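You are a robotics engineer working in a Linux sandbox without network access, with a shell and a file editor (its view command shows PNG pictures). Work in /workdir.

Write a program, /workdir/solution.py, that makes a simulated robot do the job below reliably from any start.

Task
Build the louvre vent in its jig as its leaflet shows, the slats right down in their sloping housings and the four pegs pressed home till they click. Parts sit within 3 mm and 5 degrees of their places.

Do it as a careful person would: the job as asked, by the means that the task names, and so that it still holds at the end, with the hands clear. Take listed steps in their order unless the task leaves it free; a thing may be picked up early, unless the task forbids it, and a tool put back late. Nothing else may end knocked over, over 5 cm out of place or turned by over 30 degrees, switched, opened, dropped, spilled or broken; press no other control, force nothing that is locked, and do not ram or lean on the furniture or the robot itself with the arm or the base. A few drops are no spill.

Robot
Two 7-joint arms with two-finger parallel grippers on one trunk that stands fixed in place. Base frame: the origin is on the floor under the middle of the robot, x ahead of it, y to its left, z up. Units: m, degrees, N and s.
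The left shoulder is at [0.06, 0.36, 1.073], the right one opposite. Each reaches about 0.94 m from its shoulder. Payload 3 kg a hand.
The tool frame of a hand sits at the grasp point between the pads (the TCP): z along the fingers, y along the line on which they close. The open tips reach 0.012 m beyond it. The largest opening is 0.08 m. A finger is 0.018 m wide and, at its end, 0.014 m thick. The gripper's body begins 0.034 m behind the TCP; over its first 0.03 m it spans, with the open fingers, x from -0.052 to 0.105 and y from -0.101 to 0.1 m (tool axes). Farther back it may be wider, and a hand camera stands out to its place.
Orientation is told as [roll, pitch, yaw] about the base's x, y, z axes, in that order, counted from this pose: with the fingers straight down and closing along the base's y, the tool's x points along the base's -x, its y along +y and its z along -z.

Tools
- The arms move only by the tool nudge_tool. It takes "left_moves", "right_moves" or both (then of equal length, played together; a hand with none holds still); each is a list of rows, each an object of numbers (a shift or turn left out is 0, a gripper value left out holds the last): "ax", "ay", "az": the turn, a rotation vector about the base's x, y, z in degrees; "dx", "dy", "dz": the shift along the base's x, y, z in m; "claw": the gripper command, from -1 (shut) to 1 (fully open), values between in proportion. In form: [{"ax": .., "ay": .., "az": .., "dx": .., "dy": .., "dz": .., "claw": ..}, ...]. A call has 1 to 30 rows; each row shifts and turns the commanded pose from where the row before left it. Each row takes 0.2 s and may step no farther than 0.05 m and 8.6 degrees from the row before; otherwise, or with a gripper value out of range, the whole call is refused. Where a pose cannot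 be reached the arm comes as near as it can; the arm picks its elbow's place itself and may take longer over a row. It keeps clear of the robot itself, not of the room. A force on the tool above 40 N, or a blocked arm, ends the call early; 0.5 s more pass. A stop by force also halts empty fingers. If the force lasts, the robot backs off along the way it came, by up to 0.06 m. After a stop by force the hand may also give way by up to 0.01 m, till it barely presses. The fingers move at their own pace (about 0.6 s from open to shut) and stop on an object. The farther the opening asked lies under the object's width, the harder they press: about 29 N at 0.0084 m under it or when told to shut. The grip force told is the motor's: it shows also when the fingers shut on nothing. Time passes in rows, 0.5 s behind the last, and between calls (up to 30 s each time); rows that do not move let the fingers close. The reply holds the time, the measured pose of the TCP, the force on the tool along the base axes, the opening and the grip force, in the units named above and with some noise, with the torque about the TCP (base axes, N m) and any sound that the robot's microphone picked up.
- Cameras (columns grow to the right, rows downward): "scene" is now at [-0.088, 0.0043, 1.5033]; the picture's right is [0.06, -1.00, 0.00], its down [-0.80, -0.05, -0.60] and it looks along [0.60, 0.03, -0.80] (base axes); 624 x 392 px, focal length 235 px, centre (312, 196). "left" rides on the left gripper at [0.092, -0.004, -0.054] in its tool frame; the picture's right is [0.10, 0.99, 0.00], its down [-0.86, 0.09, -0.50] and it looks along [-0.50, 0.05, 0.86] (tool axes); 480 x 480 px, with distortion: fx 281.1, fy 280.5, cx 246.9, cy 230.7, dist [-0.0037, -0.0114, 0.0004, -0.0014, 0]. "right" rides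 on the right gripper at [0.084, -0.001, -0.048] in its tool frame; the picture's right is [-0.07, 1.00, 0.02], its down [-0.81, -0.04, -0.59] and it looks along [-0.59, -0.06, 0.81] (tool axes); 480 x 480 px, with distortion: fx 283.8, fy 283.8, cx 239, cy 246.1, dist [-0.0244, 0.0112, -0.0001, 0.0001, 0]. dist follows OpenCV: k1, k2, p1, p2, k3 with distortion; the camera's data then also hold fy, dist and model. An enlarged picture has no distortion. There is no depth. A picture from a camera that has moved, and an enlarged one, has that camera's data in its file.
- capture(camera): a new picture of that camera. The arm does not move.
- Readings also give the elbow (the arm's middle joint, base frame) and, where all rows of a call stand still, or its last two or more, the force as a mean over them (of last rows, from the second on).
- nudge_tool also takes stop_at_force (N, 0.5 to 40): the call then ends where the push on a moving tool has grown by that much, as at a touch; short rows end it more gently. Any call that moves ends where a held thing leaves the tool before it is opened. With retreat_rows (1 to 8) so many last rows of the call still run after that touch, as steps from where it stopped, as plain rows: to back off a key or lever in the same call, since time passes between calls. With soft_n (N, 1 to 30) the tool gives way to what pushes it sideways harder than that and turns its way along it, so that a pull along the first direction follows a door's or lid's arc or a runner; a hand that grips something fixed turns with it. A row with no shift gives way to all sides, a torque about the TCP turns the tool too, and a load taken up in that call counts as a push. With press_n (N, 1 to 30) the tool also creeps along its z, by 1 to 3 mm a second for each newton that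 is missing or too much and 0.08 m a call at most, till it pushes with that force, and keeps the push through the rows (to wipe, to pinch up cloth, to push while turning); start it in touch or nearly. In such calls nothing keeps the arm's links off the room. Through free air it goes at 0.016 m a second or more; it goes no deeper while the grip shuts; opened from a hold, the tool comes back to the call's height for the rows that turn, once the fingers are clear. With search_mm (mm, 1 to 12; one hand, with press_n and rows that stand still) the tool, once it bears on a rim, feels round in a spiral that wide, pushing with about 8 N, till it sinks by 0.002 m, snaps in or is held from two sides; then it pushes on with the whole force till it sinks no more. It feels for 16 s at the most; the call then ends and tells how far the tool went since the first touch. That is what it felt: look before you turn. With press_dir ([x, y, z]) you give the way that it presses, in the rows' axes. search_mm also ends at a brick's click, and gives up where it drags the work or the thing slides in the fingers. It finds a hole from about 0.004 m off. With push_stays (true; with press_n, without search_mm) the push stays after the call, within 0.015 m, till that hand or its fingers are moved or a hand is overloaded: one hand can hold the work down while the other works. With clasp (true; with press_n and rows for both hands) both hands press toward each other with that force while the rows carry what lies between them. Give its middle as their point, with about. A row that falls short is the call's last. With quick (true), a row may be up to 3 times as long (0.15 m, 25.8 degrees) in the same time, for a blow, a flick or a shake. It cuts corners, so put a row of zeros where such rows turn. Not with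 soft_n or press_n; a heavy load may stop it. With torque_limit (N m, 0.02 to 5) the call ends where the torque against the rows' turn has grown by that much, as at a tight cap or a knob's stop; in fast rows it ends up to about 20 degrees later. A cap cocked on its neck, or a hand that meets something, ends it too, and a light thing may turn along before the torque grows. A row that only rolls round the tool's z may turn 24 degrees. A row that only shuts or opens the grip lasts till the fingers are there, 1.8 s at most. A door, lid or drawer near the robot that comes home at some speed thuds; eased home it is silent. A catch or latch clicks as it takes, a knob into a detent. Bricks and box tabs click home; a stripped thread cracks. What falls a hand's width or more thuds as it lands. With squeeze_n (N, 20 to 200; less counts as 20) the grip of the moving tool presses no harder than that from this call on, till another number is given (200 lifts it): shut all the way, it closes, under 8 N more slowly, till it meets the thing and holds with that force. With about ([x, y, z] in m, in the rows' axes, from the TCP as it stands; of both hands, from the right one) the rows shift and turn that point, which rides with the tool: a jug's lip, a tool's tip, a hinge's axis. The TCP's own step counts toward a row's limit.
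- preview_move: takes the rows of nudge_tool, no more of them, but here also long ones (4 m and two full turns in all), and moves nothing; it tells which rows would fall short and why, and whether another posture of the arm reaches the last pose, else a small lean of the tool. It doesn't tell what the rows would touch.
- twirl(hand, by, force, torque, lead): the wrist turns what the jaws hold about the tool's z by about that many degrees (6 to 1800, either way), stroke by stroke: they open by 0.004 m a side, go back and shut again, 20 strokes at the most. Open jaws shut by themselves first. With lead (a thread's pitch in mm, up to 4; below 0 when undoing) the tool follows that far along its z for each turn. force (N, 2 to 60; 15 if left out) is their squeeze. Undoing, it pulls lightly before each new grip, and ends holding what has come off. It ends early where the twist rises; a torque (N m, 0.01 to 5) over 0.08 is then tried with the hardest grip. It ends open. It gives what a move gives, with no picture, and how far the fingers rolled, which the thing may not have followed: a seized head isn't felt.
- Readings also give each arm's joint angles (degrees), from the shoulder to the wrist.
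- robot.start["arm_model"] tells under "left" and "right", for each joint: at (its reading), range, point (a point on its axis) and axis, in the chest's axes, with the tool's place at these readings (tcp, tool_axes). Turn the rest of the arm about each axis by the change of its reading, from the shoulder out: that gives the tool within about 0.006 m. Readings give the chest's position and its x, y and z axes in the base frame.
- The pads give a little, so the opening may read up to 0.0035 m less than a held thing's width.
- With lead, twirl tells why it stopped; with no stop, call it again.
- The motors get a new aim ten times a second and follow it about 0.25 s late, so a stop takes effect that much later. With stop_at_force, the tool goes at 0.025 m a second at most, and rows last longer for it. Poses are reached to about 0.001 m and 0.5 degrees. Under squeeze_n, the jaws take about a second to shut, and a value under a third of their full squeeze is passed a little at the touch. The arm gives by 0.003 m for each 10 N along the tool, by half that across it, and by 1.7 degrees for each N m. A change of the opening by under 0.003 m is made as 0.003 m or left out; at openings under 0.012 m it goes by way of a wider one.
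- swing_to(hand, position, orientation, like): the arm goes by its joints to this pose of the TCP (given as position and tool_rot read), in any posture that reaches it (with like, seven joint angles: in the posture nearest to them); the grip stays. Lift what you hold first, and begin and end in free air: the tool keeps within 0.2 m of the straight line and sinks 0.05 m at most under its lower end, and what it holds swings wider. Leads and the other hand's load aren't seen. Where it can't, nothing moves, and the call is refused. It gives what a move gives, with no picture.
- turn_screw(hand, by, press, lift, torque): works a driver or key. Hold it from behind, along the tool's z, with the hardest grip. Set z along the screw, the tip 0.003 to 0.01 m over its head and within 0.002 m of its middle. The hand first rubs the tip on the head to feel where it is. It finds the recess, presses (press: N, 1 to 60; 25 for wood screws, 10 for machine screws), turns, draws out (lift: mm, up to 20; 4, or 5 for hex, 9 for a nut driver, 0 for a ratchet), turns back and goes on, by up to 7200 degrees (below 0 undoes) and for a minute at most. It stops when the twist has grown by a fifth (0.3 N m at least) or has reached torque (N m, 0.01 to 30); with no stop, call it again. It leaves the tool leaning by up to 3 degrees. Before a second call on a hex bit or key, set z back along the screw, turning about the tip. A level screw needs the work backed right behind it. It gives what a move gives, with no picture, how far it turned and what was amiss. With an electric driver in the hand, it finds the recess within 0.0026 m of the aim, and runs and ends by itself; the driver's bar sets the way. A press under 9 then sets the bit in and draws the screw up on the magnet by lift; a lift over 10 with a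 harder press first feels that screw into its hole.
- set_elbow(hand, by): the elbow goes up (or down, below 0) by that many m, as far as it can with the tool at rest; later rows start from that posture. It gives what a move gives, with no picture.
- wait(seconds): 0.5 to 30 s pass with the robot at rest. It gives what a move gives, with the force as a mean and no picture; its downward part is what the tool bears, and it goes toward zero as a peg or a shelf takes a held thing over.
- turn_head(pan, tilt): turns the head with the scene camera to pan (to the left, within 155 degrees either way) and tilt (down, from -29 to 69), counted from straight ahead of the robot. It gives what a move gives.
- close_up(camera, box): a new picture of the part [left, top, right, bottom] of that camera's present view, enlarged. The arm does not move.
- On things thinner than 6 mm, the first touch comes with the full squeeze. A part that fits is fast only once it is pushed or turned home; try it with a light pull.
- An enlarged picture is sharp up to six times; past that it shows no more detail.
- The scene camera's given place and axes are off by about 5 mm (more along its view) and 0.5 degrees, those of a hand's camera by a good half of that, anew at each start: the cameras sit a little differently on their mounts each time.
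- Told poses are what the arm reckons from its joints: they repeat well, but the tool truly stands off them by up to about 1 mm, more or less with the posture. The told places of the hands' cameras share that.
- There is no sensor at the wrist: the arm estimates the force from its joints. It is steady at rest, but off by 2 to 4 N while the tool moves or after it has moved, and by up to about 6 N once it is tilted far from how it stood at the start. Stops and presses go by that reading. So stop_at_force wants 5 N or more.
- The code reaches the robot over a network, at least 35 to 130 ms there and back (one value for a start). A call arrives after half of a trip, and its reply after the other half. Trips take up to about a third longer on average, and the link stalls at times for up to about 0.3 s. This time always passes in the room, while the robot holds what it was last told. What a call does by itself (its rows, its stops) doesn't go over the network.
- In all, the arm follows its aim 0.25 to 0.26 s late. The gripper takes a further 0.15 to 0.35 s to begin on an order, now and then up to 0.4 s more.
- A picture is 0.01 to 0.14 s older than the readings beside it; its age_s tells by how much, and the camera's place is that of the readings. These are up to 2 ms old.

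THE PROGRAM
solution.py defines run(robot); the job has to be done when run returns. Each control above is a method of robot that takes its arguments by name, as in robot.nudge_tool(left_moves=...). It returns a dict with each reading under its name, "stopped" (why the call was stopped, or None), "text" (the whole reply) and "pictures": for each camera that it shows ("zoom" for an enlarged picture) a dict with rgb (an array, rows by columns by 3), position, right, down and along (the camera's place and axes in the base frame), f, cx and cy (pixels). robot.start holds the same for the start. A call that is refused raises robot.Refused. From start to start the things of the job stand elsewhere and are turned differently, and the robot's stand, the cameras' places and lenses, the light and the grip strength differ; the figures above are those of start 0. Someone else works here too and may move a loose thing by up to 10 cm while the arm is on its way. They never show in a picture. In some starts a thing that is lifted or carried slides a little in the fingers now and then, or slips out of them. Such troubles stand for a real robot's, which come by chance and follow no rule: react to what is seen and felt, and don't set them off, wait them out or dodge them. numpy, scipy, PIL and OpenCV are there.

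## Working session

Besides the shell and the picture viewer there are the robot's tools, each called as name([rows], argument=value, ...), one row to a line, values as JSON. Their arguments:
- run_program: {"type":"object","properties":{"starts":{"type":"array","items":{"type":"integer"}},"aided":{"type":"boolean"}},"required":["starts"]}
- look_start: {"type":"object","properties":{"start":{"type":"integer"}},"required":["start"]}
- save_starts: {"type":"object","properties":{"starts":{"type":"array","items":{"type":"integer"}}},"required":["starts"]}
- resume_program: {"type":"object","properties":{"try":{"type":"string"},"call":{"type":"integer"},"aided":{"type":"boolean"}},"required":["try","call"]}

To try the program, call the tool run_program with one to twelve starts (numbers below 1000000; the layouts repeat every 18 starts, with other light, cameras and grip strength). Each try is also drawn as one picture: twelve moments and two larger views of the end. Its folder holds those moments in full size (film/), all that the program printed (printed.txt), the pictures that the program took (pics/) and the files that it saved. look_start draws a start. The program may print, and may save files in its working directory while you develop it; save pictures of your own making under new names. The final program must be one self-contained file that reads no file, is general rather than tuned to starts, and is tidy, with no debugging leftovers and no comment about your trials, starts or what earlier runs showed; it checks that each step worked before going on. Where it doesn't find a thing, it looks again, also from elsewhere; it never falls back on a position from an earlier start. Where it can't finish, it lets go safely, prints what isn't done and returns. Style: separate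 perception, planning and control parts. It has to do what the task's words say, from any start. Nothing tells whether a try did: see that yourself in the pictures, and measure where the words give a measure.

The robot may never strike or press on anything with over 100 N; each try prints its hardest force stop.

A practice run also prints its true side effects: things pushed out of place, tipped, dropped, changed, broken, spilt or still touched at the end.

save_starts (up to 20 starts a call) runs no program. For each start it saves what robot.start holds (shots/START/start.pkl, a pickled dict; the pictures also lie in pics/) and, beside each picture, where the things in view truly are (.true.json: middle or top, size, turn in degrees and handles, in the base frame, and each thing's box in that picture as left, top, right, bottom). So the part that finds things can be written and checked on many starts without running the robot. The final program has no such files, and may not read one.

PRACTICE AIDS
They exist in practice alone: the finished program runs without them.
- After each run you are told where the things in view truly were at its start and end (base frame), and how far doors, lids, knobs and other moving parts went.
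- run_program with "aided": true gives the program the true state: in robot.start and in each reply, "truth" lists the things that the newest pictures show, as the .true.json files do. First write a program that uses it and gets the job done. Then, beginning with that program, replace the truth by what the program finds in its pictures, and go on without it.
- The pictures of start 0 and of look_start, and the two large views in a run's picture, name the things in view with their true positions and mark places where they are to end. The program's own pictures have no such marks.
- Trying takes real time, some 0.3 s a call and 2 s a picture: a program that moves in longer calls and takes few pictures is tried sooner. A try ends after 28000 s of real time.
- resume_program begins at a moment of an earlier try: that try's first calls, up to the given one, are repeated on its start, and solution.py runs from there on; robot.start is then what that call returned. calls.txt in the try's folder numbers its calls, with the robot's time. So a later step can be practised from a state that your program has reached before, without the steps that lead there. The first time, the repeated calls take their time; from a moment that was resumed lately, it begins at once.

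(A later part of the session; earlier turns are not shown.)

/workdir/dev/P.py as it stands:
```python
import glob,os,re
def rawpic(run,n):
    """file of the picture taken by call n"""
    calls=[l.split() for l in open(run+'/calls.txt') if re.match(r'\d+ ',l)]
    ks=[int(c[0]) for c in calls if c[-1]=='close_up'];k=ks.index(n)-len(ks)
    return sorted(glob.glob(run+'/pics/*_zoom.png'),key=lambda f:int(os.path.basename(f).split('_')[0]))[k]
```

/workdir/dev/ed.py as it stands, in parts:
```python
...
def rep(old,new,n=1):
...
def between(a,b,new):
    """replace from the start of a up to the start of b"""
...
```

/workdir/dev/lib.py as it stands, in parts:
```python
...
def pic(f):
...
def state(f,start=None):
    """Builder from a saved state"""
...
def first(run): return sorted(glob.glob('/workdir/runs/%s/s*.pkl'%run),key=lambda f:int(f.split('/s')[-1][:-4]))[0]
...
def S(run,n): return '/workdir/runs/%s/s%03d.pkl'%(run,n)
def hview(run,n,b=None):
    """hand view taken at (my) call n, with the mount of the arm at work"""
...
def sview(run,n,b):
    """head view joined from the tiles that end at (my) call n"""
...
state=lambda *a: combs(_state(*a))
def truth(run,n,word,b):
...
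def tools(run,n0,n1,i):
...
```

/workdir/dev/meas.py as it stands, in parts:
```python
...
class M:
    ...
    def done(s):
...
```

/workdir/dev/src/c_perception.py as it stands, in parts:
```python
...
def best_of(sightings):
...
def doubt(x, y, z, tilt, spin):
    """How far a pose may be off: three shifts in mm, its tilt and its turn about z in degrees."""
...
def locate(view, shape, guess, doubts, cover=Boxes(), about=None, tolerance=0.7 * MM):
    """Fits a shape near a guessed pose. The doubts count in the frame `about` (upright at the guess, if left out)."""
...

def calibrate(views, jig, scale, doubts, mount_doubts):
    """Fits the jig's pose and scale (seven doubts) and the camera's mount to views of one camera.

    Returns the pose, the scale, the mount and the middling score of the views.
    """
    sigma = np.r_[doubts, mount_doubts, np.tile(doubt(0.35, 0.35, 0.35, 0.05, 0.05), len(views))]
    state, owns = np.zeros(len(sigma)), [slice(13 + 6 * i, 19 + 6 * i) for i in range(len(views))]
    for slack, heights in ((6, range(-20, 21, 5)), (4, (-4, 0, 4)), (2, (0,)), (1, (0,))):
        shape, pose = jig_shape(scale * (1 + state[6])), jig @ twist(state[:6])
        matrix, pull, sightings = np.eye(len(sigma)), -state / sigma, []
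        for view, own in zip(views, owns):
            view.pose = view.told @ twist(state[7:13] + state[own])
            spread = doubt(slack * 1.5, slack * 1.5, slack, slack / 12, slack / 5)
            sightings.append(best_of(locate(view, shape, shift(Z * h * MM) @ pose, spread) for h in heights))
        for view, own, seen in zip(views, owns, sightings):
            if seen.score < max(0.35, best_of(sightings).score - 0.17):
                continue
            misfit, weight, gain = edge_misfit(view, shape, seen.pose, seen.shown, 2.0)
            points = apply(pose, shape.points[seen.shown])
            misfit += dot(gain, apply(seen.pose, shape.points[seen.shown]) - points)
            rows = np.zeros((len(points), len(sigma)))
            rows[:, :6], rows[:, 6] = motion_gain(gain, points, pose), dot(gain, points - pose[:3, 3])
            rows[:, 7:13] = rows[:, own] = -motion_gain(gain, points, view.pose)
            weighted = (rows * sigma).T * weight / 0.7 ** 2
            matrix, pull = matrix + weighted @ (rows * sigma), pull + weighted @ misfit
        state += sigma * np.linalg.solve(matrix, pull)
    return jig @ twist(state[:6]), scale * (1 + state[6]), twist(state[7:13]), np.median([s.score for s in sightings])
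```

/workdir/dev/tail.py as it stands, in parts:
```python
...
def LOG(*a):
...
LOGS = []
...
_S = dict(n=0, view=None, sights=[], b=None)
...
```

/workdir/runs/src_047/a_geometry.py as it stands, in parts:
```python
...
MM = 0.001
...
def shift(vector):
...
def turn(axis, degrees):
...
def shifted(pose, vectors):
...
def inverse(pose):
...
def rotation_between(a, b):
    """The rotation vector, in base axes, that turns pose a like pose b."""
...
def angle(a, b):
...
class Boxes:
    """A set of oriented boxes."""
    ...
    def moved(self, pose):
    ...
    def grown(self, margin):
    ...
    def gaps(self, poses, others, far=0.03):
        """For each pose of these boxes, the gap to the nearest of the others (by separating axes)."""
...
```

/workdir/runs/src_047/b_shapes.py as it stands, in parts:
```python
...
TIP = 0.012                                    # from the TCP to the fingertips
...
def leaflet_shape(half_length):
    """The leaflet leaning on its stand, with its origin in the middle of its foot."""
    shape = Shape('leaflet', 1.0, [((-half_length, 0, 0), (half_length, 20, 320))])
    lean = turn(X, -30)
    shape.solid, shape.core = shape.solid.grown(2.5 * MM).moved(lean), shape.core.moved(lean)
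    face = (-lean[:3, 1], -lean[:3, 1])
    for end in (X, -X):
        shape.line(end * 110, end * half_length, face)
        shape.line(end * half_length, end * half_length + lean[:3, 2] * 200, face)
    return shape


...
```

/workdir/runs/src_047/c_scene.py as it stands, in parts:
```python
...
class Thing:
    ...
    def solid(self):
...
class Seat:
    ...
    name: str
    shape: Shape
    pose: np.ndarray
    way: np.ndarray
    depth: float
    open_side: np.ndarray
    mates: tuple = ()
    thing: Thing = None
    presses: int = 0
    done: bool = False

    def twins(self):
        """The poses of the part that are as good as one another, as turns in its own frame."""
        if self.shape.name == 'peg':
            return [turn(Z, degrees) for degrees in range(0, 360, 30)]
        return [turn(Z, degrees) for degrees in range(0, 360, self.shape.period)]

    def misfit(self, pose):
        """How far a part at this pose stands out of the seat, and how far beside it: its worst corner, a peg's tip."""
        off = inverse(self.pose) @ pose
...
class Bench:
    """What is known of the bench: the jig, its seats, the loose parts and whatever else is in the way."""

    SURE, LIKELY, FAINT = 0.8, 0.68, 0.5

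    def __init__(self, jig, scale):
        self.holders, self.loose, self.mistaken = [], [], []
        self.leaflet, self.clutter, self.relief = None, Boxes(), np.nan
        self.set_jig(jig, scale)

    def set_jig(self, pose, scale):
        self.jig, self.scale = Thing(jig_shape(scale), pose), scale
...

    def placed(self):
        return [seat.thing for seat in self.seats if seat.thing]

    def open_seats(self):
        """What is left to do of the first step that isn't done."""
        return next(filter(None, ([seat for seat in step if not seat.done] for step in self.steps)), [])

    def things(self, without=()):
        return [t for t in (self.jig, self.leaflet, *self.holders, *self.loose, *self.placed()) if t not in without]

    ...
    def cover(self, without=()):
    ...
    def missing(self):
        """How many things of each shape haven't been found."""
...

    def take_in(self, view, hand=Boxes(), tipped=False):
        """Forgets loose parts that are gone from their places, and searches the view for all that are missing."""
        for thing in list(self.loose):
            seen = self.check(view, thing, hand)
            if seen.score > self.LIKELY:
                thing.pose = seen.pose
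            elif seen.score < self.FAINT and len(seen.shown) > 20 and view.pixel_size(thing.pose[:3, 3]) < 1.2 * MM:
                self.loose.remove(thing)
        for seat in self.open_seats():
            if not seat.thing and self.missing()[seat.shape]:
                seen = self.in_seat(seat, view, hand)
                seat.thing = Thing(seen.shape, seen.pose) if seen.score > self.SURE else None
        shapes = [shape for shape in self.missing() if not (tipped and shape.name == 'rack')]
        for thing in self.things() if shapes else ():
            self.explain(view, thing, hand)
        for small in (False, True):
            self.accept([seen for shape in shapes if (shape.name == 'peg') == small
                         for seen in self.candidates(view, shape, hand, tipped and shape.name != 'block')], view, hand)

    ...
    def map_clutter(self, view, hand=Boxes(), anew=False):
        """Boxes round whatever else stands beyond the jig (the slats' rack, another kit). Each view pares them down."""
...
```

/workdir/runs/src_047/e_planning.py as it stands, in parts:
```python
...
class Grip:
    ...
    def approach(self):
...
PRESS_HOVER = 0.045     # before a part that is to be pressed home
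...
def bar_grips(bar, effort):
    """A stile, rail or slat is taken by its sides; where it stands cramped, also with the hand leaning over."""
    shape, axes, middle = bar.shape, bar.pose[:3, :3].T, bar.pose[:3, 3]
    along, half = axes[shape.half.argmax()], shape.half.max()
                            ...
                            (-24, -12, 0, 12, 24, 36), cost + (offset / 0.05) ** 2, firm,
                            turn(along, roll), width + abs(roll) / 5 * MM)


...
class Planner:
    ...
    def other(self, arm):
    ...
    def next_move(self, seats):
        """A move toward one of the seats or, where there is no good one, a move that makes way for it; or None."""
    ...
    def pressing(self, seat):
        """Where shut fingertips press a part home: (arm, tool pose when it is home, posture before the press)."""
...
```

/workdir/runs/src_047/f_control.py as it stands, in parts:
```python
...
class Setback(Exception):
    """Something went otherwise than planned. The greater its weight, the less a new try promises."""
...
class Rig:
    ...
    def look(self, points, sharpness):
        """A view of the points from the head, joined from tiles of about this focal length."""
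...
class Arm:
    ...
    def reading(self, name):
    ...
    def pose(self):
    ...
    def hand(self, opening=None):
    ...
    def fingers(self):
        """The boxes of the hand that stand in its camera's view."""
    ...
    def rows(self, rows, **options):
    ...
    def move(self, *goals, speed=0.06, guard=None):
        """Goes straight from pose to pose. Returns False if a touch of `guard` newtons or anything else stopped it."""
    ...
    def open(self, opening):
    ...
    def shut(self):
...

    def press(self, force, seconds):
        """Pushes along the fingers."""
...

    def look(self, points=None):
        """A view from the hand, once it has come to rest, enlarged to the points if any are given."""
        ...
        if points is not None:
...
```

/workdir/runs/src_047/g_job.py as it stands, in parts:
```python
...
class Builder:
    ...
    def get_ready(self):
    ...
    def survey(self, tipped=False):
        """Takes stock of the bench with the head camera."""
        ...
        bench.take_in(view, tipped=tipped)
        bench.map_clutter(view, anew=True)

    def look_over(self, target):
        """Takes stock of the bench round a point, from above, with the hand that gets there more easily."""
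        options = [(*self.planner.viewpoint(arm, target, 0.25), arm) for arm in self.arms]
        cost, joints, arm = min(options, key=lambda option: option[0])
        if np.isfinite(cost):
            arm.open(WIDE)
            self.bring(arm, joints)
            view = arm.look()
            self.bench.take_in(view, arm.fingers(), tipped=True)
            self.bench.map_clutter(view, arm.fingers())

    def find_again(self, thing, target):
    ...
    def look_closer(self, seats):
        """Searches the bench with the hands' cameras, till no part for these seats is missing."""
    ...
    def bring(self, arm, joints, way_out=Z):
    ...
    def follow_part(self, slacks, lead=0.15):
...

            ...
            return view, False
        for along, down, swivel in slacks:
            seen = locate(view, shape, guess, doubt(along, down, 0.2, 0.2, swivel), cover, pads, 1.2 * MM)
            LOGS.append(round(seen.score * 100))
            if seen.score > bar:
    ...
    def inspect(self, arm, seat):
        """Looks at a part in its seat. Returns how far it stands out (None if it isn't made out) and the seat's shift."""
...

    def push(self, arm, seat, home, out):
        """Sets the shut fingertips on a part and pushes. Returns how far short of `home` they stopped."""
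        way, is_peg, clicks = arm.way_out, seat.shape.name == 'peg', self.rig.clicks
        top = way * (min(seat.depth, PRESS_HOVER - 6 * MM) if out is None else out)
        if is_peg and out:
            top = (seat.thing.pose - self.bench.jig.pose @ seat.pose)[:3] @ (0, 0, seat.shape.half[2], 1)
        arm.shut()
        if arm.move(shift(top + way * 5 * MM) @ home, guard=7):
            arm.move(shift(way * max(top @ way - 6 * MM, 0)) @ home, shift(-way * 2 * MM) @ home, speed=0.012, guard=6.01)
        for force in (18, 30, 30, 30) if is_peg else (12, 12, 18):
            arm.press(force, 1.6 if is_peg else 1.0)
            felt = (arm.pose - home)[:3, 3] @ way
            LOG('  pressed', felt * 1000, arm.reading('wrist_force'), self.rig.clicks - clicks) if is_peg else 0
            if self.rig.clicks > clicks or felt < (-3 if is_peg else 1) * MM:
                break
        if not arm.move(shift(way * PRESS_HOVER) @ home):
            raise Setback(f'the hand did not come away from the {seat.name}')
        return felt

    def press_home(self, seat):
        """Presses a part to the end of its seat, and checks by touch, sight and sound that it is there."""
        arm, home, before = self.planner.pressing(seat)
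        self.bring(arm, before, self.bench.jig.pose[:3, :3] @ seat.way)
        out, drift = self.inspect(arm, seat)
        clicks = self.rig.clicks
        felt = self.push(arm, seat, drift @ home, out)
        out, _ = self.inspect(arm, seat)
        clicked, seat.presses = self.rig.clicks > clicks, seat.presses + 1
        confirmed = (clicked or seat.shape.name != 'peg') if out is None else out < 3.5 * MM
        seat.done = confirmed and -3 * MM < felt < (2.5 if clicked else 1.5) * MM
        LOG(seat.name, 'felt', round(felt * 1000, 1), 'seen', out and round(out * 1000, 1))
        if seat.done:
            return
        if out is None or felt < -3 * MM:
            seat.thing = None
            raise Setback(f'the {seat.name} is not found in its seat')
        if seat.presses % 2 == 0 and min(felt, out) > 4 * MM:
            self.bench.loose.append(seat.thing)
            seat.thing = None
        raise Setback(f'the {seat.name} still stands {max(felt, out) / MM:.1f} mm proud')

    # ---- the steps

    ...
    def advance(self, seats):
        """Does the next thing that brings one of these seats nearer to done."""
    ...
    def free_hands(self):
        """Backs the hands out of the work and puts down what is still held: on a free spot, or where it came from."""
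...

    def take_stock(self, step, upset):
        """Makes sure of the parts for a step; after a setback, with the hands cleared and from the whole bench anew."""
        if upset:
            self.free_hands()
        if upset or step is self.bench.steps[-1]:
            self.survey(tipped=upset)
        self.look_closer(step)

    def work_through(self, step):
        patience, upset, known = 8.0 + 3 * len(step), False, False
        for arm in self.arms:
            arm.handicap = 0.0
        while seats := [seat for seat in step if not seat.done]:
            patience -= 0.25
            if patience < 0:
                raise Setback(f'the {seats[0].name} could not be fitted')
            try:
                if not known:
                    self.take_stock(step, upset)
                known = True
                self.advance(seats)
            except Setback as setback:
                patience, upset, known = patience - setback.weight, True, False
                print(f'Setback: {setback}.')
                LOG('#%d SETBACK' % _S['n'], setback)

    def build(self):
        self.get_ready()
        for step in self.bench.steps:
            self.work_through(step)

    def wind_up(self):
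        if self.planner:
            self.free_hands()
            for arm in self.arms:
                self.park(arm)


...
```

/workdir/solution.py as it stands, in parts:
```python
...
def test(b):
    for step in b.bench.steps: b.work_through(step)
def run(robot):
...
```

View /workdir/pics/a.png

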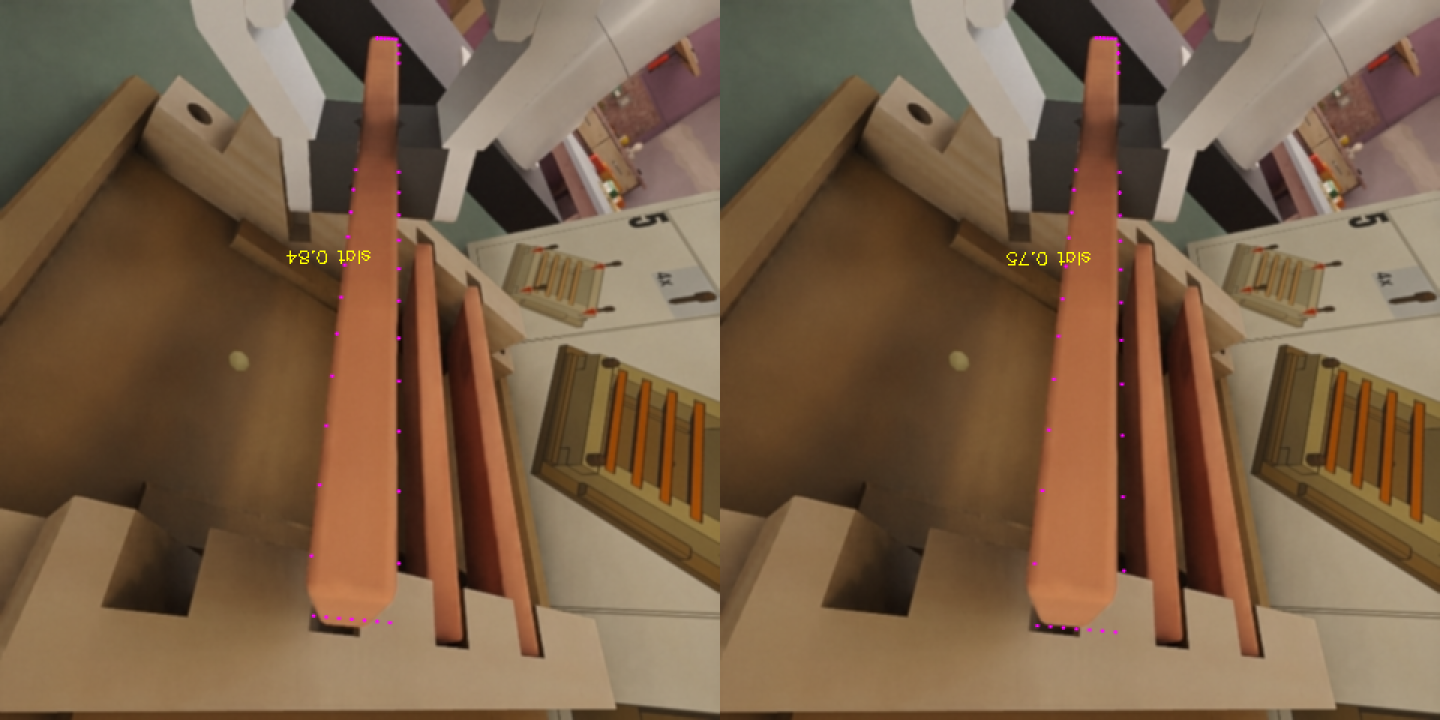

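```bash
cd /workdir && W=230 dev/L 6 | grep -B6 -A8 "#161" | head -30; sed -n 154,163p runs/044_start6/calls.txt | cut -c1-260; sed -n '/^def tools/,$p' dev/lib.py; dev/R <<'E'
tools('044_start6',152,163,0);tools('044_start6',152,163,1)
E
```

```text
 #132 take 0.74 [-0.7 0.3 0 0 -0.3 0] gap 7.5
 #136 sight [90 93 93] [89] drift [-0.2 -0.1 -0.2] at [0.4 -0.1 61.2 -0.2 0.4 0.2] F [3 -1 0]
 #140 level slid [0.3 0 1.1 -0.1 -0.1 0.1] gap 7.5
 #143 sight [92 92] [88] slid [-0.5 -0.1 -1.1 0 0 0] drift [-0.2 0.3 -0.3] at [0.4 1.1 42.2 0 0.1 0.2] F [1 -1 0]
 #147 sight [91 92] [82] drift [-0.3 -0.1 -0.1] at [0.9 0.1 21.6 -0.3 0.1 0.1] F [2 -2 0]
 #156 inspect slat 4 [74 89] out 0.75 [0.1 -0.3 -0.4 0.6 0.2 -0.1]
   #161 nudge_tool row 1 (left hand): F passed its limit at 40 N (the readings []
   #161 HARD stopped in row 1 (left hand): the force on the tool passed its limit at 40 N (the readings are from after the stop); the commanded pose is now the measured one
#161 SETBACK the hand did not come away from the slat 4
#169 take_in 0s missing {}
 #173 inspect slat 4 [79 89] out 0.58 [0 -0.2 -0.5 0.5 0.1 0]
 #181 inspect slat 4 [79 89] out 1.11 [0.1 -0.2 -0.6 0.6 0.4 0.1]
slat 4 felt 0.3 seen 1.1
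#181 PLAN 1s left slat [0.22 0.02] -> slat 3 cost 2.01 grip [22 0 17] w8 s0 tilts [12 41] rise 23
 #191 take 0.78 [-0.2 0.4 0 0 0.2 0] gap 7.5
 #195 sight [86 88 91] [82] drift [0.4 0.6 0.2] at [0.4 -0.6 46.6 0.2 0.3 -0.1] F [2 1 1]
 #199 level slid [-0.2 0.1 0.9 0 -0.1 0] gap 7.5
154 225.2 s nudge_tool
155 226.3 s wait
156 226.4 s close_up
157 228.4 s nudge_tool
158 230.5 s nudge_tool
159 231.9 s nudge_tool
160 233.4 s nudge_tool
161 234.1 s nudge_tool
162 237.5 s nudge_tool
163 240.0 s swing_to
def tools(run,n0,n1,i):
    T=[json.loads(l) for l in open('/workdir/runs/%s/truth.jsonl'%run)];J=inverse(pickle.load(open(first(run),'rb'))['jig'])
    for n,t in T:
        if n0<=n<=n1: print(n,((J@t[-1]['poses'][i])[:3,3]*1000).round(1),(J@t[-1]['poses'][i])[:3,2].round(2),round(t[-1]['gaps'][i]*1000,1),np.round(t[-1]['joints'][i]).astype(int))
152 [ -1.6  -6.7 102.8] [ 0.22  0.63 -0.75] 22.6 [ 42  35  -6 110 -46  57  62]
153 [-0.7  1.6 94.3] [-0.    0.64 -0.77] 22.6 [ 41  40  -6 102 -33  65  53]
154 [-0.3  1.9 94.2] [-0.    0.64 -0.77] 79.6 [ 41  40  -6 102 -33  66  53]
155 [-0.3  1.9 94.2] [-0.    0.64 -0.77] 79.6 [ 41  40  -6 102 -33  66  53]
156 [-0.3  1.9 94.2] [-0.    0.64 -0.77] 79.6 [ 41  40  -6 102 -33  66  53]
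157 [-0.3  1.9 94.2] [-0.    0.64 -0.77] 0.0 [ 41  40  -6 102 -33  66  53]
158 [ 0.2 27.2 63.5] [ 0.01  0.64 -0.77] 0.0 [ 39  42  -7 104 -34  61  53]
159 [ 0.6 31.  59.4] [ 0.    0.64 -0.77] 0.0 [ 39  42  -7 104 -34  60  54]
160 [ 0.4 30.8 59.2] [ 0.    0.64 -0.77] 0.0 [ 39  42  -7 104 -34  60  54]
161 [-0.  31.4 59.7] [ 0.    0.64 -0.77] 0.0 [ 39  42  -7 104 -34  60  53]
162 [  1.3 -16.  114.6] [ 0.    0.64 -0.77] 0.0 [ 42  39  -5 100 -32  68  52]
163 [-79.2 273.8 524.7] [ 0.  0. -1.] 0.0 [-19 -18  13 113   4  85  -6]
152 [-148.5 -492.8  524.9] [ 0. -0. -1.] 80.1 [  1 -39  -3 130  -2  89  -1]
153 [-148.5 -493.   524.9] [ 0. -0. -1.] 80.1 [  1 -39  -3 130  -2  89  -1]
154 [-148.5 -492.8  524.9] [ 0. -0. -1.] 80.1 [  1 -39  -3 130  -2  89  -1]
155 [-148.5 -492.8  525. ] [ 0. -0. -1.] 80.1 [  1 -39  -3 130  -2  89  -1]
156 [-148.5 -492.8  525. ] [ 0. -0. -1.] 80.1 [  1 -39  -3 130  -2  89  -1]
157 [-148.5 -492.8  525. ] [ 0. -0. -1.] 80.1 [  1 -39  -3 130  -2  89  -1]
158 [-148.6 -492.8  525. ] [ 0. -0. -1.] 80.1 [  1 -39  -3 130  -2  89  -1]
159 [-148.6 -492.9  525. ] [ 0. -0. -1.] 80.1 [  1 -39  -3 130  -2  89  -1]
160 [-148.8 -493.1  525. ] [ 0.  0. -1.] 80.1 [  1 -39  -3 130  -2  89  -1]
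161 [-148.6 -492.8  525. ] [ 0. -0. -1.] 80.1 [  1 -39  -3 130  -2  89  -1]
162 [-148.5 -492.7  525. ] [ 0. -0. -1.] 80.1 [  1 -39  -3 130  -2  89  -1]
163 [-148.5 -492.7  524.9] [ 0. -0. -1.] 80.1 [  1 -39  -3 130  -2  89  -1]
```

```bash
cd /workdir && cat /tmp/b.out; W=150 dev/L 17 | grep -B9 -A12 -m1 "proud"; grep -h "peg felt" runs/04*/log.txt | awk '{printf "%s/%s ", $5, $7}'; echo; grep -h "stile felt" runs/04*/log.txt | awk '{printf "%s/%s ", $4, $6}'
```

```text
 #462 sight [84 86 85] [60] drift [0.7 0.7 -0.9] at [-0.5 1.5 43.6 -0.4 0.5 0.2] F [1 1 -2]
 #466 sight [91 92 92] [64] drift [0.4 0.8 -1] at [-0.8 0.3 22.5 -0.2 0.1 0.1] F [0 2 -2]
 #470 sight [84 82] [65] drift [0.4 0.7 -0.7] at [0.3 -0.3 4.5 0.3 -0.2 0.4] F [1 2 3]
 #477 inspect back right peg [59 81] out 17.52 [0.8 0.3 17.5 0.9 1.3 0]
  pressed 5.33 [-1.5 2.2 13.2] 0
   #482 ['heard: snap']
  pressed 2.93 [-6.3 3.2 29.4] 1
 #486 inspect back right peg [55 88] out 1.52 [0.5 0.5 1.5 -0.6 0.4 0]
back right peg felt 2.9 seen 1.5
#486 SETBACK the back right peg still stands 2.9 mm proud
#494 take_in 0s missing {}
 #497 inspect back right peg [54 88] out 1.46 [0.5 0.4 1.5 -0.5 0.8 0]
  pressed 2.81 [-4.9 3.2 18.9] 0
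  pressed 2.71 [-7.9 4.7 30.2] 0
  pressed 2.71 [-7.4 3.2 30.1] 0
  pressed 2.71 [-7.4 3.3 30.2] 0
 #508 inspect back right peg [54 88] out 1.14 [0.5 0.3 1.1 -0.3 0.9 0]
back right peg felt 2.7 seen 1.1
#508 SETBACK the back right peg still stands 2.7 mm proud
#516 take_in 0s missing {}
 #519 inspect back right peg [47 87] out 1.05 [0.4 0.1 1.1 -0.6 0.4 0]
  pressed 1.63 [-3.5 1.4 17.7] 0
1.5/0.7 0.9/0.5 0.5/0.1 0.8/0.8 0.0/0.4 2.1/1.1 1.1/0.2 0.6/0.1 0.1/0.4 0.1/0.5 0.2/0.8 -0.1/0.0 0.6/0.2 1.6/0.8 0.4/0.2 0.0/0.1 0.4/0.4 1.1/0.4 2.9/1.5 2.7/1.1 1.6/0.8 2.5/1.1 2.5/0.4 2.1/0.7 1.3/1.4 1.5/0.1 1.7/0.2 1.6/0.2 2.0/0.1 0.4/0.3 1.9/0.0 13.5/11.1 2.0/2.3 0.3/0.3 -0.1/0.5 0.1/0.6 1.1/0.2 
0.5/0.3 0.3/0.2 0.2/0.1 0.0/0.2 0.8/0.2 0.5/0.2 0.0/0.2 0.4/0.1 0.4/0.5 0.7/0.2 1.1/0.2 0.9/0.1 0.4/0.2 0.5/0.1 0.1/0.3 0.2/0.3 
```

```bash
cd /workdir/dev && python3 - <<'E'
from ed import *
# pressing
between('''    def press(self, force, seconds):''','''    def look(self, points=None)''','''    def press(self, direction, force, seconds):
        self.rows([{}] * round(seconds / self.ROW), press_n=force, press_dir=direction.tolist())

''')
rep('''    presses: int = 0
''','''    presses: int = 0
    clicked: bool = False
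    missed: int = 0         # in how many views running its part has not been made out
''')
between('''    def push(self, arm, seat, home, out):''','''    # ---- the steps''','''    def push(self, arm, seat, home, out):
        """Sets the shut fingertips on a part and pushes. Returns how far short of `home` they stopped."""
        way, is_peg, clicks = arm.way_out, seat.shape.name == 'peg', self.rig.clicks
        top = way * (min(seat.depth, PRESS_HOVER - 6 * MM) if out is None else out)
        if is_peg and out:
            top = (seat.thing.pose - self.bench.jig.pose @ seat.pose)[:3] @ (0, 0, seat.shape.half[2], 1)
        arm.shut()
        if arm.move(shift(top + way * 5 * MM) @ home, guard=7):
            arm.move(shift(way * max(top @ way - 6 * MM, 0)) @ home, shift(-way * 2 * MM) @ home, speed=0.012, guard=6.01)
        for force in (18, 30, 30, 30) if is_peg else (12, 12, 18):
            arm.press(-way, force, 1.6 if is_peg else 1.0)
            felt = (arm.pose - home)[:3, 3] @ way
            seat.clicked |= self.rig.clicks > clicks
            LOG('  pressed', felt * 1000, arm.reading('wrist_force'), self.rig.clicks - clicks) if is_peg else 0
            if self.rig.clicks > clicks or felt < (-3 if is_peg else 1) * MM:
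                break
        if not arm.move(*shifted(arm.pose, np.outer((1, 4), way) * MM), shift(way * PRESS_HOVER) @ home):
            raise Setback(f'the hand did not come away from the {seat.name}')
        return felt

    def press_home(self, seat):
        """Presses a part to the end of its seat, and checks by touch, sight and sound that it is there."""
        arm, home, before = self.planner.pressing(seat)
        self.bring(arm, before, self.bench.jig.pose[:3, :3] @ seat.way)
        out, drift = self.inspect(arm, seat)
        seat.done = 'stile' in seat.name and out is not None and out < MM
        if seat.done:
            return
        felt = self.push(arm, seat, drift @ home, out)
        out, _ = self.inspect(arm, seat)
        confirmed = (seat.clicked or seat.shape.name != 'peg') if out is None else out < 3.5 * MM
        seat.done = confirmed and -3 * MM < felt < (4 if seat.clicked else 1.5) * MM
        seat.presses += 1
        LOG(seat.name, 'felt', round(felt * 1000, 1), 'seen', out and round(out * 1000, 1))
        if seat.done:
            return
        if out is None or felt < -3 * MM:
            self.bench.vacate(seat)
            raise Setback(f'the {seat.name} is not found in its seat')
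        if seat.presses % 2 == 0 and min(felt, out) > 4 * MM:
            self.bench.loose.append(self.bench.vacate(seat))
        raise Setback(f'the {seat.name} still stands {max(felt, out) / MM:.1f} mm proud')

''')
rep('''    def placed(self):
''','''    def vacate(self, seat):
        """Takes a seat for empty, and the parts that rested on it for loose. Returns the part that was in it."""
        self.loose += [self.vacate(other) for other in self.seats if other.thing and seat in other.mates]
        thing, seat.thing, seat.done, seat.clicked, seat.missed = seat.thing, None, False, False, 0
        return thing

    def placed(self):
''')
rep('''    def take_in(self, view, hand=Boxes(), tipped=False):
        """Forgets loose parts that are gone from their places, and searches the view for all that are missing."""
''','''    def check_fitted(self, view, hand):
        """Vacates the seat of a fitted bar once two views running have failed to show it there."""
        for seat in self.seats:
            if seat.done and seat.shape.name != 'peg':
                seen = locate(view, seat.shape, seat.thing.pose, doubt(1.5, 1.5, 1, 1, 0.5), hand + self.cover([seat.thing]))
                LOGS.append((seat.name, round(seen.score * 100), len(seen.shown)))
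                if len(seen.shown) > 25:
                    seat.missed = seat.missed + 1 if seen.score < self.GONE else 0
                if seat.missed > 1:
                    self.vacate(seat)

    def take_in(self, view, hand=Boxes(), tipped=False):
        """Forgets parts that are gone from their places, and searches the view for all that are missing."""
        self.check_fitted(view, hand)
''')
rep("SURE, LIKELY, FAINT = 0.8, 0.68, 0.5","SURE, LIKELY, FAINT, GONE = 0.8, 0.68, 0.5, 0.35")
between('''    def take_stock(self, step, upset):''','''    def wind_up(self):''','''    def take_stock(self, step, upset):
        """Makes sure of the parts for a step; after a setback, with the hands cleared and from the whole bench anew."""
        if upset:
            self.free_hands()
        if upset or step is self.bench.steps[-1]:
            self.survey(tipped=upset)
        for seat in self.bench.seats:
            if seat.missed:
                self.look_over(seat.thing.pose[:3, 3])
        self.look_closer(self.bench.open_seats())

    def work_through(self, step):
        """Works at a step till it is done, or an earlier one has come undone."""
        patience, upset, known = 8.0 + 3 * len(step), False, False
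        for arm in self.arms:
            arm.handicap = 0.0
        while self.bench.open_step() is step:
            seats, patience = self.bench.open_seats(), patience - 0.25 * known
            if patience < 0:
                raise Setback(f'the {seats[0].name} could not be fitted')
            try:
                if known:
                    self.advance(seats)
                else:
                    self.take_stock(step, upset)
                known = True
            except Setback as setback:
                patience, upset, known = patience - setback.weight, True, False
                print(f'Setback: {setback}.')
                LOG('#%d SETBACK' % _S['n'], setback)

    def build(self):
        self.get_ready()
        for step in itertools.islice(iter(self.bench.open_step, []), 2 * len(self.bench.steps)):
            self.work_through(step)

''')
between('''    def open_seats(self):''','''    def things(self''','''    def open_step(self):
        """The first step that isn't done."""
        return next((step for step in self.steps if not all(seat.done for seat in step)), [])

    def open_seats(self):
        return [seat for seat in self.open_step() if not seat.done]

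''')
E
sed -i 's/    for step in b.bench.steps: b.work_through(step)/    for step in itertools.islice(iter(b.bench.open_step, []), 14): b.work_through(step)/' RS
grep -q "^LOGS" lib.py || echo "LOGS=[]" >> lib.py
cd ..; cat /tmp/b.out; dev/R <<'E'
import re
out=[]
for L in (13,5,6,12,14,15,16,17):
    run='044_start%d'%L;pn=None;o=[];lines=open('/workdir/runs/%s/log.txt'%run).read().split('\n')
    for i,l in enumerate(lines):
        if ' PLAN ' in l: pn=int(l.split()[0][1:])
        if ' take_in ' in l and pn:
            n=int(l.split()[0][1:]);b=state(S(run,n if os.path.exists(S(run,n)) else pn));B=b.bench
            p=pic(rawpic('/workdir/runs/'+run,n));head=p['rgb'].shape[0]!=p['rgb'].shape[1]
            v=sview(run,n,b) if head else hview(run,n,b);LOGS.clear();B.check_fitted(v,Boxes() if head else v.hand)
            g=[x for x in LOGS if x[2]>25]
            if g: o.append('%d%s '%(n,'H' if head else '')+(str(LOGS) if L==13 else '%s:%d/%d'%min(g,key=lambda x:x[1])))
    print(L,' | '.join(o[:3] if L==13 else o[:14]))
E
```

```text
13 175H [('left stile', 35, 195), ('right stile', 61, 306)] | 213H [('left stile', 35, 209), ('right stile', 54, 305)] | 247H [('left stile', 34, 198), ('right stile', 60, 309)]
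5 383H slat 1:86/54 | 445 front rail:78/51 | 509 left stile:76/27 | 546 front rail:75/26 | 582 right stile:71/28 | 673H left stile:85/146
6 169H right stile:87/274 | 284H slat 3:87/58 | 366H slat 2:84/53 | 395H slat 2:72/53 | 473H slat 1:70/54 | 571H slat 1:66/56 | 594 left stile:84/44 | 627 slat 2:63/39 | 663 slat 2:61/39 | 699 slat 2:67/39 | 712H slat 1:65/55 | 767 slat 2:67/39 | 828 back rail:79/65
12 160H right stile:92/291 | 465H front rail:84/144 | 562 left stile:51/37 | 565 right stile:85/32 | 568 right stile:80/31 | 571 slat 1:48/51 | 574 slat 3:68/42 | 577 left stile:64/43 | 580 back rail:43/34 | 583 front rail:80/26 | 586 right stile:78/30 | 589 slat 1:45/54 | 592 back rail:67/108 | 595 left stile:63/43
14 395H front rail:81/102 | 494 right stile:75/67 | 526 front rail:71/33
15 256H slat 4:77/52 | 259 right stile:91/118 | 445H slat 1:67/54 | 525 left stile:75/77 | 589 back rail:75/51 | 649 left stile:83/120
16 392H slat 1:71/52 | 508 slat 1:53/34 | 548 slat 3:70/54 | 569 right stile:82/68
17 432H slat 1:73/56 | 494H slat 1:71/55 | 516H slat 1:70/55 | 538H left stile:74/156 | 560H slat 1:74/56 | 582H slat 1:71/56 | 604H slat 1:72/56 | 680 slat 1:85/34 | 738 front rail:81/66
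```

```bash
cd /workdir/dev && python3 - <<'E'
from ed import *
between('''    def check_fitted(self, view, hand):''','''    def take_in(self''','''    def is_gone(self, seat, view, hand=Boxes()):
        """Whether a fitted bar fails to show in its seat."""
        seen = locate(view, seat.shape, seat.thing.pose, doubt(1.5, 1.5, 1, 1, 0.5), hand + self.cover([seat.thing]))
        return seat.shape.name != 'peg' and len(seen.shown) > 25 and seen.score < self.FAINT

''')
rep('''        """Forgets parts that are gone from their places, and searches the view for all that are missing."""
        self.check_fitted(view, hand)
''','''        """Forgets loose parts that are gone from their places, and searches the view for all that are missing."""
''')
rep("SURE, LIKELY, FAINT, GONE = 0.8, 0.68, 0.5, 0.35","SURE, LIKELY, FAINT = 0.8, 0.68, 0.5")
rep('''    missed: int = 0         # in how many views running its part has not been made out
''','')
rep("thing, seat.thing, seat.done, seat.clicked, seat.missed = seat.thing, None, False, False, 0","thing, seat.thing, seat.done, seat.clicked = seat.thing, None, False, False")
rep('''        for seat in self.bench.seats:
            if seat.missed:
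                self.look_over(seat.thing.pose[:3, 3])
''','')
rep('''        bench.map_clutter(view, anew=True)

    def look_over(self, target):
        """Takes stock of the bench round a point, from above, with the hand that gets there more easily."""
''','''        bench.map_clutter(view, anew=True)
        for seat in bench.seats:
            if seat.done and bench.is_gone(seat, view):
                self.look_over(seat.thing.pose[:3, 3], doubted=seat)

    def look_over(self, target, doubted=None):
        """Takes stock of the bench round a point, from above, with the hand that gets there more easily."""
''')
rep('''            view = arm.look()
            self.bench.take_in''','''            view = arm.look()
            if doubted and self.bench.is_gone(doubted, view, arm.fingers()):
                self.bench.vacate(doubted)
            self.bench.take_in''')
# roll in the pads after a leaning grip
rep('''        for along, down, swivel in slacks:
            seen = locate(view, shape, guess, doubt(along, down, 0.2, 0.2, swivel), cover, pads, 1.2 * MM)
''','''        if self.move.grip.askew and shape.name != 'peg':
            lengthwise = inverse(pads)[:3, :3] @ guess[:3, shape.half.argmax()]
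            guess = best_of(locate(view, shape, pads @ turn(lengthwise, roll) @ inverse(pads) @ guess,
                                   doubt(0.3, 1, 0.5, 1, 0.3), cover, pads, 1.2 * MM) for roll in range(-8, 9, 2)).pose
        for along, down, swivel in slacks:
            seen = locate(view, shape, guess, doubt(along, down, 0.2, 0.2, swivel), cover, pads, 1.2 * MM)
''')
E
cd ..; dev/R <<'E'
for run,pn,ns in (('044_start12',80,(92,96,105,123,141)),('044_start17',303,None),('040_start14',276,None)):
    b=state(S(run,pn));B=b.bench;m=b.planner.next_move(B.open_seats());arm=m.arm;sh=m.thing.shape
    T={n:t for n,t in map(json.loads,open('/workdir/runs/%s/truth.jsonl'%run))}
    ns=ns or [int(l.split()[0][1:]) for l in open('/workdir/runs/%s/log.txt'%run) if ' sight ' in l and int(l.split()[0][1:])>pn][:2]
    B.loose.remove(m.thing);held=inverse(m.grip.pose);print(run,angle(m.grip.pose,m.grip.approach.pose),m.grip.pose[:3,3])
    for n in ns:
        v=hview(run,n,b);tool=np.array(T[max(k for k in T if k<=n)][-1]['poses'][b.arms.index(arm)]);pads=tool@shift(Z*TIP/3)@turn(X,90);guess=tool@held
        lengthwise = inverse(pads)[:3, :3] @ guess[:3, sh.half.argmax()]
        f=[locate(v, sh, pads @ turn(lengthwise, roll) @ inverse(pads) @ guess, doubt(0.3, 1, 0.5, 1, 0.3), v.hand+B.cover(), pads, 1.2 * MM) for roll in range(-8, 9, 2)]
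        print(n,['%.1f:%d'%(np.degrees(rotation_between(guess,s.pose))@guess[:3,sh.half.argmax()],s.score*100) for s in f],truth(run,n,sh.name,b)[:4] if n==ns[0] else '')
E
```

```text
044_start12 7.000000000000001 [ 0.    -0.     0.024]
92 ['-6.8:55', '-4.4:60', '-1.4:66', '0.2:69', '2.3:73', '5.1:81', '6.0:86', '6.3:86', '6.7:86'] ['-73 0 82 t6']
96 ['-6.6:59', '-4.8:62', '-2.0:66', '0.2:71', '2.2:73', '5.3:88', '6.0:92', '6.2:92', '6.5:91'] 
105 ['-6.4:56', '-4.3:59', '-1.7:64', '0.1:67', '2.2:71', '5.0:88', '5.6:89', '5.8:89', '6.1:89'] 
123 ['-7.6:38', '-5.4:45', '-2.9:44', '-0.9:46', '1.8:59', '3.5:69', '3.9:68', '4.5:68', '4.8:68'] 
141 ['-6.3:62', '-3.8:69', '-1.8:72', '1.4:88', '1.8:91', '2.1:91', '2.5:91', '2.9:91', '3.4:90'] 
044_start17 13.0 [0.033 0.    0.021]
316 ['-7.9:38', '-4.9:49', '-2.0:63', '-0.2:77', '0.4:79', '2.3:81', '2.8:81', '5.4:63', '7.4:55'] ['0 48 35 t40', '0 16 35 t40', '1 -16 35 t40', '0 -92 87 t41']
323 ['-7.4:51', '-5.7:54', '-2.4:69', '-0.9:78', '0.2:81', '2.0:81', '2.5:81', '7.0:59', '7.8:58'] 
040_start14 12.999999999999984 [ 0.011 -0.     0.021]
339 ['-8.0:0', '-6.0:0', '-4.0:0', '-2.0:0', '-0.0:0', '2.0:0', '4.0:0', '6.0:0', '8.0:0'] ['0 50 35 t40', '209 39 22 t32', '215 54 23 t13', '3 -25 85 t141']
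346 ['-8.0:0', '-6.0:0', '-4.0:0', '-2.0:0', '-0.0:0', '2.0:0', '4.0:0', '6.0:0', '8.0:0'] 
```

```bash
cd /workdir/dev && python3 - <<'E'
from ed import *
between('''        if self.move.grip.askew and shape.name != 'peg':''','''        for along, down, swivel in slacks:''','''        if self.move.grip.askew and shape.name not in ('peg', 'slat'):
            guess = locate_rolled(view, shape, guess, cover, pads).pose
''')
rep('''def calibrate(views, jig''','''def locate_rolled(view, shape, guess, cover, pads):
    """Fits a bar that was gripped at a slant, and may not have come square between the soft pads."""
    lengthwise = (inverse(pads) @ guess)[:3, shape.half.argmax()]
    return best_of(locate(view, shape, pads @ turn(lengthwise, roll) @ inverse(pads) @ guess,
                          doubt(0.3, 1, 0.5, 1, 0.3), cover, pads, 1.2 * MM) for roll in range(-8, 9, 2))


def calibrate(views, jig''')
rep('''                            turn(along, roll), width + abs(roll) / 5 * MM)''','''                            turn(along, roll) if roll else None, width + abs(roll) / 5 * MM)''')
E
cat /tmp/b.out; pgrep -fa "r[0-9]*.py"; grep -n "askew" src/*.py
```

```text
src/e_planning.py:8:    askew: 'Grip' = None        # how the fingers come down, if the part isn't square to them till they shut
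src/e_planning.py:12:        return self.askew or self
src/g_job.py:210:        if self.move.grip.askew and shape.name not in ('peg', 'slat'):
```

```bash
cd /workdir/dev && python3 - <<'E'
from ed import *
rep("shape.solid.grown(2.5 * MM).moved(lean)","shape.solid.grown(8 * MM).moved(lean)")
E
cat D; timeout 560 ./D 17 13 7 11 4 1 0 2 3; cat /tmp/b.out
```

```text
#!/bin/bash
# D layouts.. : dry runs (planner only), two at a time
printf '%s\n' "$@" | OMP_NUM_THREADS=1 OPENBLAS_NUM_THREADS=1 xargs -P2 -I{} bash -c 'echo "t=time.time();import io,contextlib
o=io.StringIO()
with contextlib.redirect_stdout(o): dry(first(newest({})))
print({},\"%ds\"%(time.time()-t),o.getvalue().strip())" | /workdir/dev/R'
17 20s park 0.38 Rst1 Rst1 Lsl1 Lsl3 Lsl1 <route 4 0s> Lsl7 Lra3 Lra1 Lpe>3 Lpe3 Rpe>4 Rpe2 Rpe>4 Lpe2 | left 1
13 23s park 0.38 Lst0 Rst1 Lsl1 Lsl1 Lsl2 Lra>0 Lsl2 Lra5 Lra1 Rpe6 Lpe>4 Rpe2 Rpe5 Rpe>3 Rpe2 | left 0
11 46s park 0.33 Lst1 Lst0 Lsl1 Lsl1 Lsl3 Lsl6 Lra1 Lra1 Rpe5 <route 4 0s> Rpe7 Rpe>6 Rpe/-0 Rpe2 Lpe6 | left 0
7 69s park 0.33 Lst1 Lst1 Lsl1 Lsl4 Lsl1 Lsl>8 <route 3 0s> Lsl1 Lra8 Lra1 Rpe>4 Lpe3 <route 4 0s> Rpe>5 Rpe2 Rpe>3 Rpe/8 Rpe/-1 Rpe2 Lpe>7 <route 4 0s> Lpe2 | left 0
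4 30s park 0.38 Lst1 Rst1 Lsl1 Lsl1 Lsl1 Lsl>2 Lsl1 Lra6 Lra1 Lpe2 Lpe3 Lpe/-13 Lpe2 <route 4 0s> Rpe>2 Rpe2 | left 0
1 60s park 0.38 Lst1 <route 3 1s> Lst1 Lsl0 Lsl1 Lsl1 Lsl4 Lra8 Lra1 Lpe>3 Lpe2 Lpe>5 Lpe2 Lpe>6 Lpe>-4 Lpe/-4 Lpe2 Lpe3 <route 4 0s> | left 0
2 29s park 0.38 Lst1 Lst1 Lsl0 Lsl1 Lsl1 Lsl1 Lra5 Lra2 Lpe>2 Lpe2 Lpe>4 Rpe2 Lpe>5 Lpe1 Lpe>7 Lpe2 <route 4 0s> | left 0
0 82s park 0.38 Rst1 Rst0 <route 3 0s> Lsl1 Lsl2 Lsl1 Lsl>3 <route 4 0s> Lsl1 Lra>8 Lra>8 Lra>8 Lra>8 Lra>8 Lra>8 Lra>8 Lra>8 Lra>8 Lra>8 Lra>8 Lra>8 Lra>8 Lra>8 Lra>8 Lra>8 Lra>8 Lra>8 Lra>8 Lra>8 Lra>8 Lra>8 Lra>8 Lra>8 Lra>8 Lra>8 Lra>8 Lra>8 Lra>8 Lra>8 Lra>8 Lra>8 Lra>8 <route 4 0s> | left 6
3 31s park 0.38 Lst0 Lra>0 Lst2 Lsl1 Lsl2 Lsl4 Lsl1 Lra2 Lra1 Lpe>3 Lpe2 Lpe>5 Rpe2 Lpe>6 Lpe2 <route 4 0s> Lpe>7 Lpe2 <route 4 0s> | left 0
029_start7 9s {} [[215.0, 29.0, 0.0]] 12 [0, 0, 0, 0, 0, 0, 0, 0, 0, 0, 0, 0]
029_start5 8s {} [[215.0, 29.0, 0.0]] 12 [0, 0, 0, 0, 1, 0, 0, 0, 0, 0, 0, 0]
029_start12 10s {'peg': 1} [[214.0, 29.0, -0.0]] 12 [0, 0, 0, 0, 0, 0, 0, 0, 0, 0, 0]
029_start14 9s {'peg': 1} [[215.0, 29.0, 0.0]] 11 [0, 0, 1, 0, 1, 0, 0, 0, 0, 1, 1]
029_start10 8s {} [[215.0, 29.0, 0.0]] 12 [0, 1, 0, 1, 0, 1, 0, 0, 0, 0, 0, 0]
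029_start11 8s {} [[214.0, 29.0, 1.0]] 12 [0, 0, 0, 0, 0, 0, 0, 0, 0, 0, 0, 0]
025_start0 9s {} [[214.0, 29.0, 0.0]] 12 [0, 0, 0, 0, 0, 0, 1, 0, 0, 0, 0, 0]
025_start1 8s {} [[214.0, 29.0, 0.0]] 12 [0, 0, 0, 0, 0, 0, 0, 0, 0, 0, 0, 0]
025_start2 9s {} [[215.0, 30.0, -1.0]] 12 [0, 0, 0, 0, 0, 2, 0, 0, 0, 0, 0, 0]
025_start9 13s {} [[214.0, 29.0, 0.0]] 12 [0, 0, 0, 0, 0, 0, 0, 0, 0, 0, 0, 0]
022_start3 10s {} [[214.0, 29.0, 1.0]] 12 [0, 0, 0, 0, 0, 0, 0, 2, 0, 0, 0, 0]
024_start8 11s {'peg': 1} [[214.0, 29.0, -0.0]] 12 [0, 0, 0, 0, 0, 0, 1, 0, 0, 0, 0]
```

```bash
cd /workdir/dev && python3 - <<'E'
from ed import *
rep("shape.solid.grown(8 * MM).moved(lean)","shape.solid.grown(2.5 * MM).moved(lean)")
E
cd ..; cat > /tmp/leaf.py <<'E'
for d in sorted(glob.glob('/workdir/runs/0[234]*_start*')):
    run=os.path.basename(d)
    if not os.path.exists(d+'/truth.jsonl') or not glob.glob(d+'/s*.pkl'): continue
    T=[json.loads(l) for l in open(d+'/truth.jsonl')];c0=None;o=[]
    for n,t in T:
        for x in t:
            if 'leaflet' in x['name'] and ('louvre' in x['name'] or 'vent' in x['name']):
                c=np.array(x['centre']+[x['yaw']/1000*3])
                if c0 is None: c0=c
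                if np.abs(c-c0).max()>.0015: o.append('#%d %s'%(n,((c-c0)*1000).round().astype(int).tolist()));c0=c
    if o: print(run,o[:6])
print({x['name'] for x in T[0][1]})
E
dev/R < /tmp/leaf.py
```

```text
022_start3 ['#250 [0, 1, 0, 3]']
025_start2 ['#304 [0, 3, 0, 0]']
040_start14 ['#288 [0, 2, 0, 0]']
044_start17 ['#358 [0, 2, 0, 0]', '#362 [1, 2, 0, 0]', '#375 [0, 2, 0, 0]']
{'oak peg', 'lapped rail', 'right stile', 'TOOL', 'cedar slat', 'left stile'}
```

```bash
cd /workdir; cat > /tmp/leaf2.py <<'E'
ev={'022_start3':[250],'025_start2':[304],'040_start14':[288],'044_start17':[310,358,362,375]}
for d in sorted(glob.glob('/workdir/runs/0[234]*_start*')):
    run=os.path.basename(d)
    if not os.path.exists(d+'/truth.jsonl') or not glob.glob(d+'/s*.pkl') or (run<'029' and run not in ev): continue
    T=[json.loads(l) for l in open(d+'/truth.jsonl')]
    try: b=state(first(run))
    except Exception as e: continue
    B=b.bench;lf=B.leaflet;nrm=(lf.pose@turn(X,-30))[:3,1];o=[]
    tr=[x for n,t in T for x in t if 'leaflet' in x['name'] and 'vent' in x['name']]
    for n,t in T:
        if 'joints' not in t[-1]: continue
        for i,a in enumerate(b.arms):
            P=np.array(t[-1]['poses'][i])
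            if P[2,3]>1: continue
            h=a.hand(t[-1]['gaps'][i])
            if h.gaps(P,lf.solid)[0]>.006 and n not in ev.get(run,[]): continue
            g=[h[[k]].gaps(P,lf.solid)[0] for k in range(len(h.poses))]
            o.append((min(g)-(n in ev.get(run,[])),'%s#%d b%d %.1f n%s w%d'%('*'*(n in ev.get(run,[])),n,np.argmin(g),min(g)*1000,(nrm@P[:3,:3]*100).round().astype(int).tolist(),t[-1]['gaps'][i]*1000)))
    if o: print(run,tr and round((np.array(tr[0]['centre'])-lf.pose[:3,3])@lf.pose[:3,1]*1000,1),'; '.join(x[1] for x in sorted(o)[:1+len(ev.get(run,[]))]).replace(', ',' '))
E
dev/R < /tmp/leaf2.py
```

```text
025_start2 91.9 *#304 b4 2.7 n[0 -83 56] w22; #305 b4 2.6 n[0 -83 56] w22
029_start10 86.0 #481 b4 5.5 n[-22 83 51] w0
029_start11 83.8 #314 b4 5.4 n[0 87 50] w20
029_start12 96.7 #260 b4 -0.7 n[15 72 67] w24
029_start5 96.8 #373 b4 1.3 n[1 83 56] w21
029_start7 96.0 #378 b4 0.2 n[1 -83 56] w22
038_start14 90.7 #258 b4 1.9 n[9 86 50] w21
040_start14 91.0 *#288 b4 1.0 n[-1 73 69] w7; #287 b4 -1.4 n[-1 72 69] w24
044_start12 91.4 #408 b4 4.5 n[1 84 54] w21
044_start14 90.7 #267 b4 1.4 n[8 86 50] w7
044_start15 92.2 #387 b4 6.0 n[1 81 59] w22
044_start16 95.4 #337 b4 0.6 n[0 -83 56] w37
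044_start17 89.1 *#375 b4 2.1 n[-1 -85 52] w36; *#362 b4 3.1 n[-1 -85 53] w21; *#358 b4 5.6 n[-1 -85 52] w21; *#310 b4 6.9 n[1 73 68] w24; #371 b4 2.2 n[0 -85 53] w21
044_start5 97.1 #321 b4 1.5 n[1 83 56] w21
044_start6 89.3 #418 b4 5.0 n[0 -84 54] w36
```

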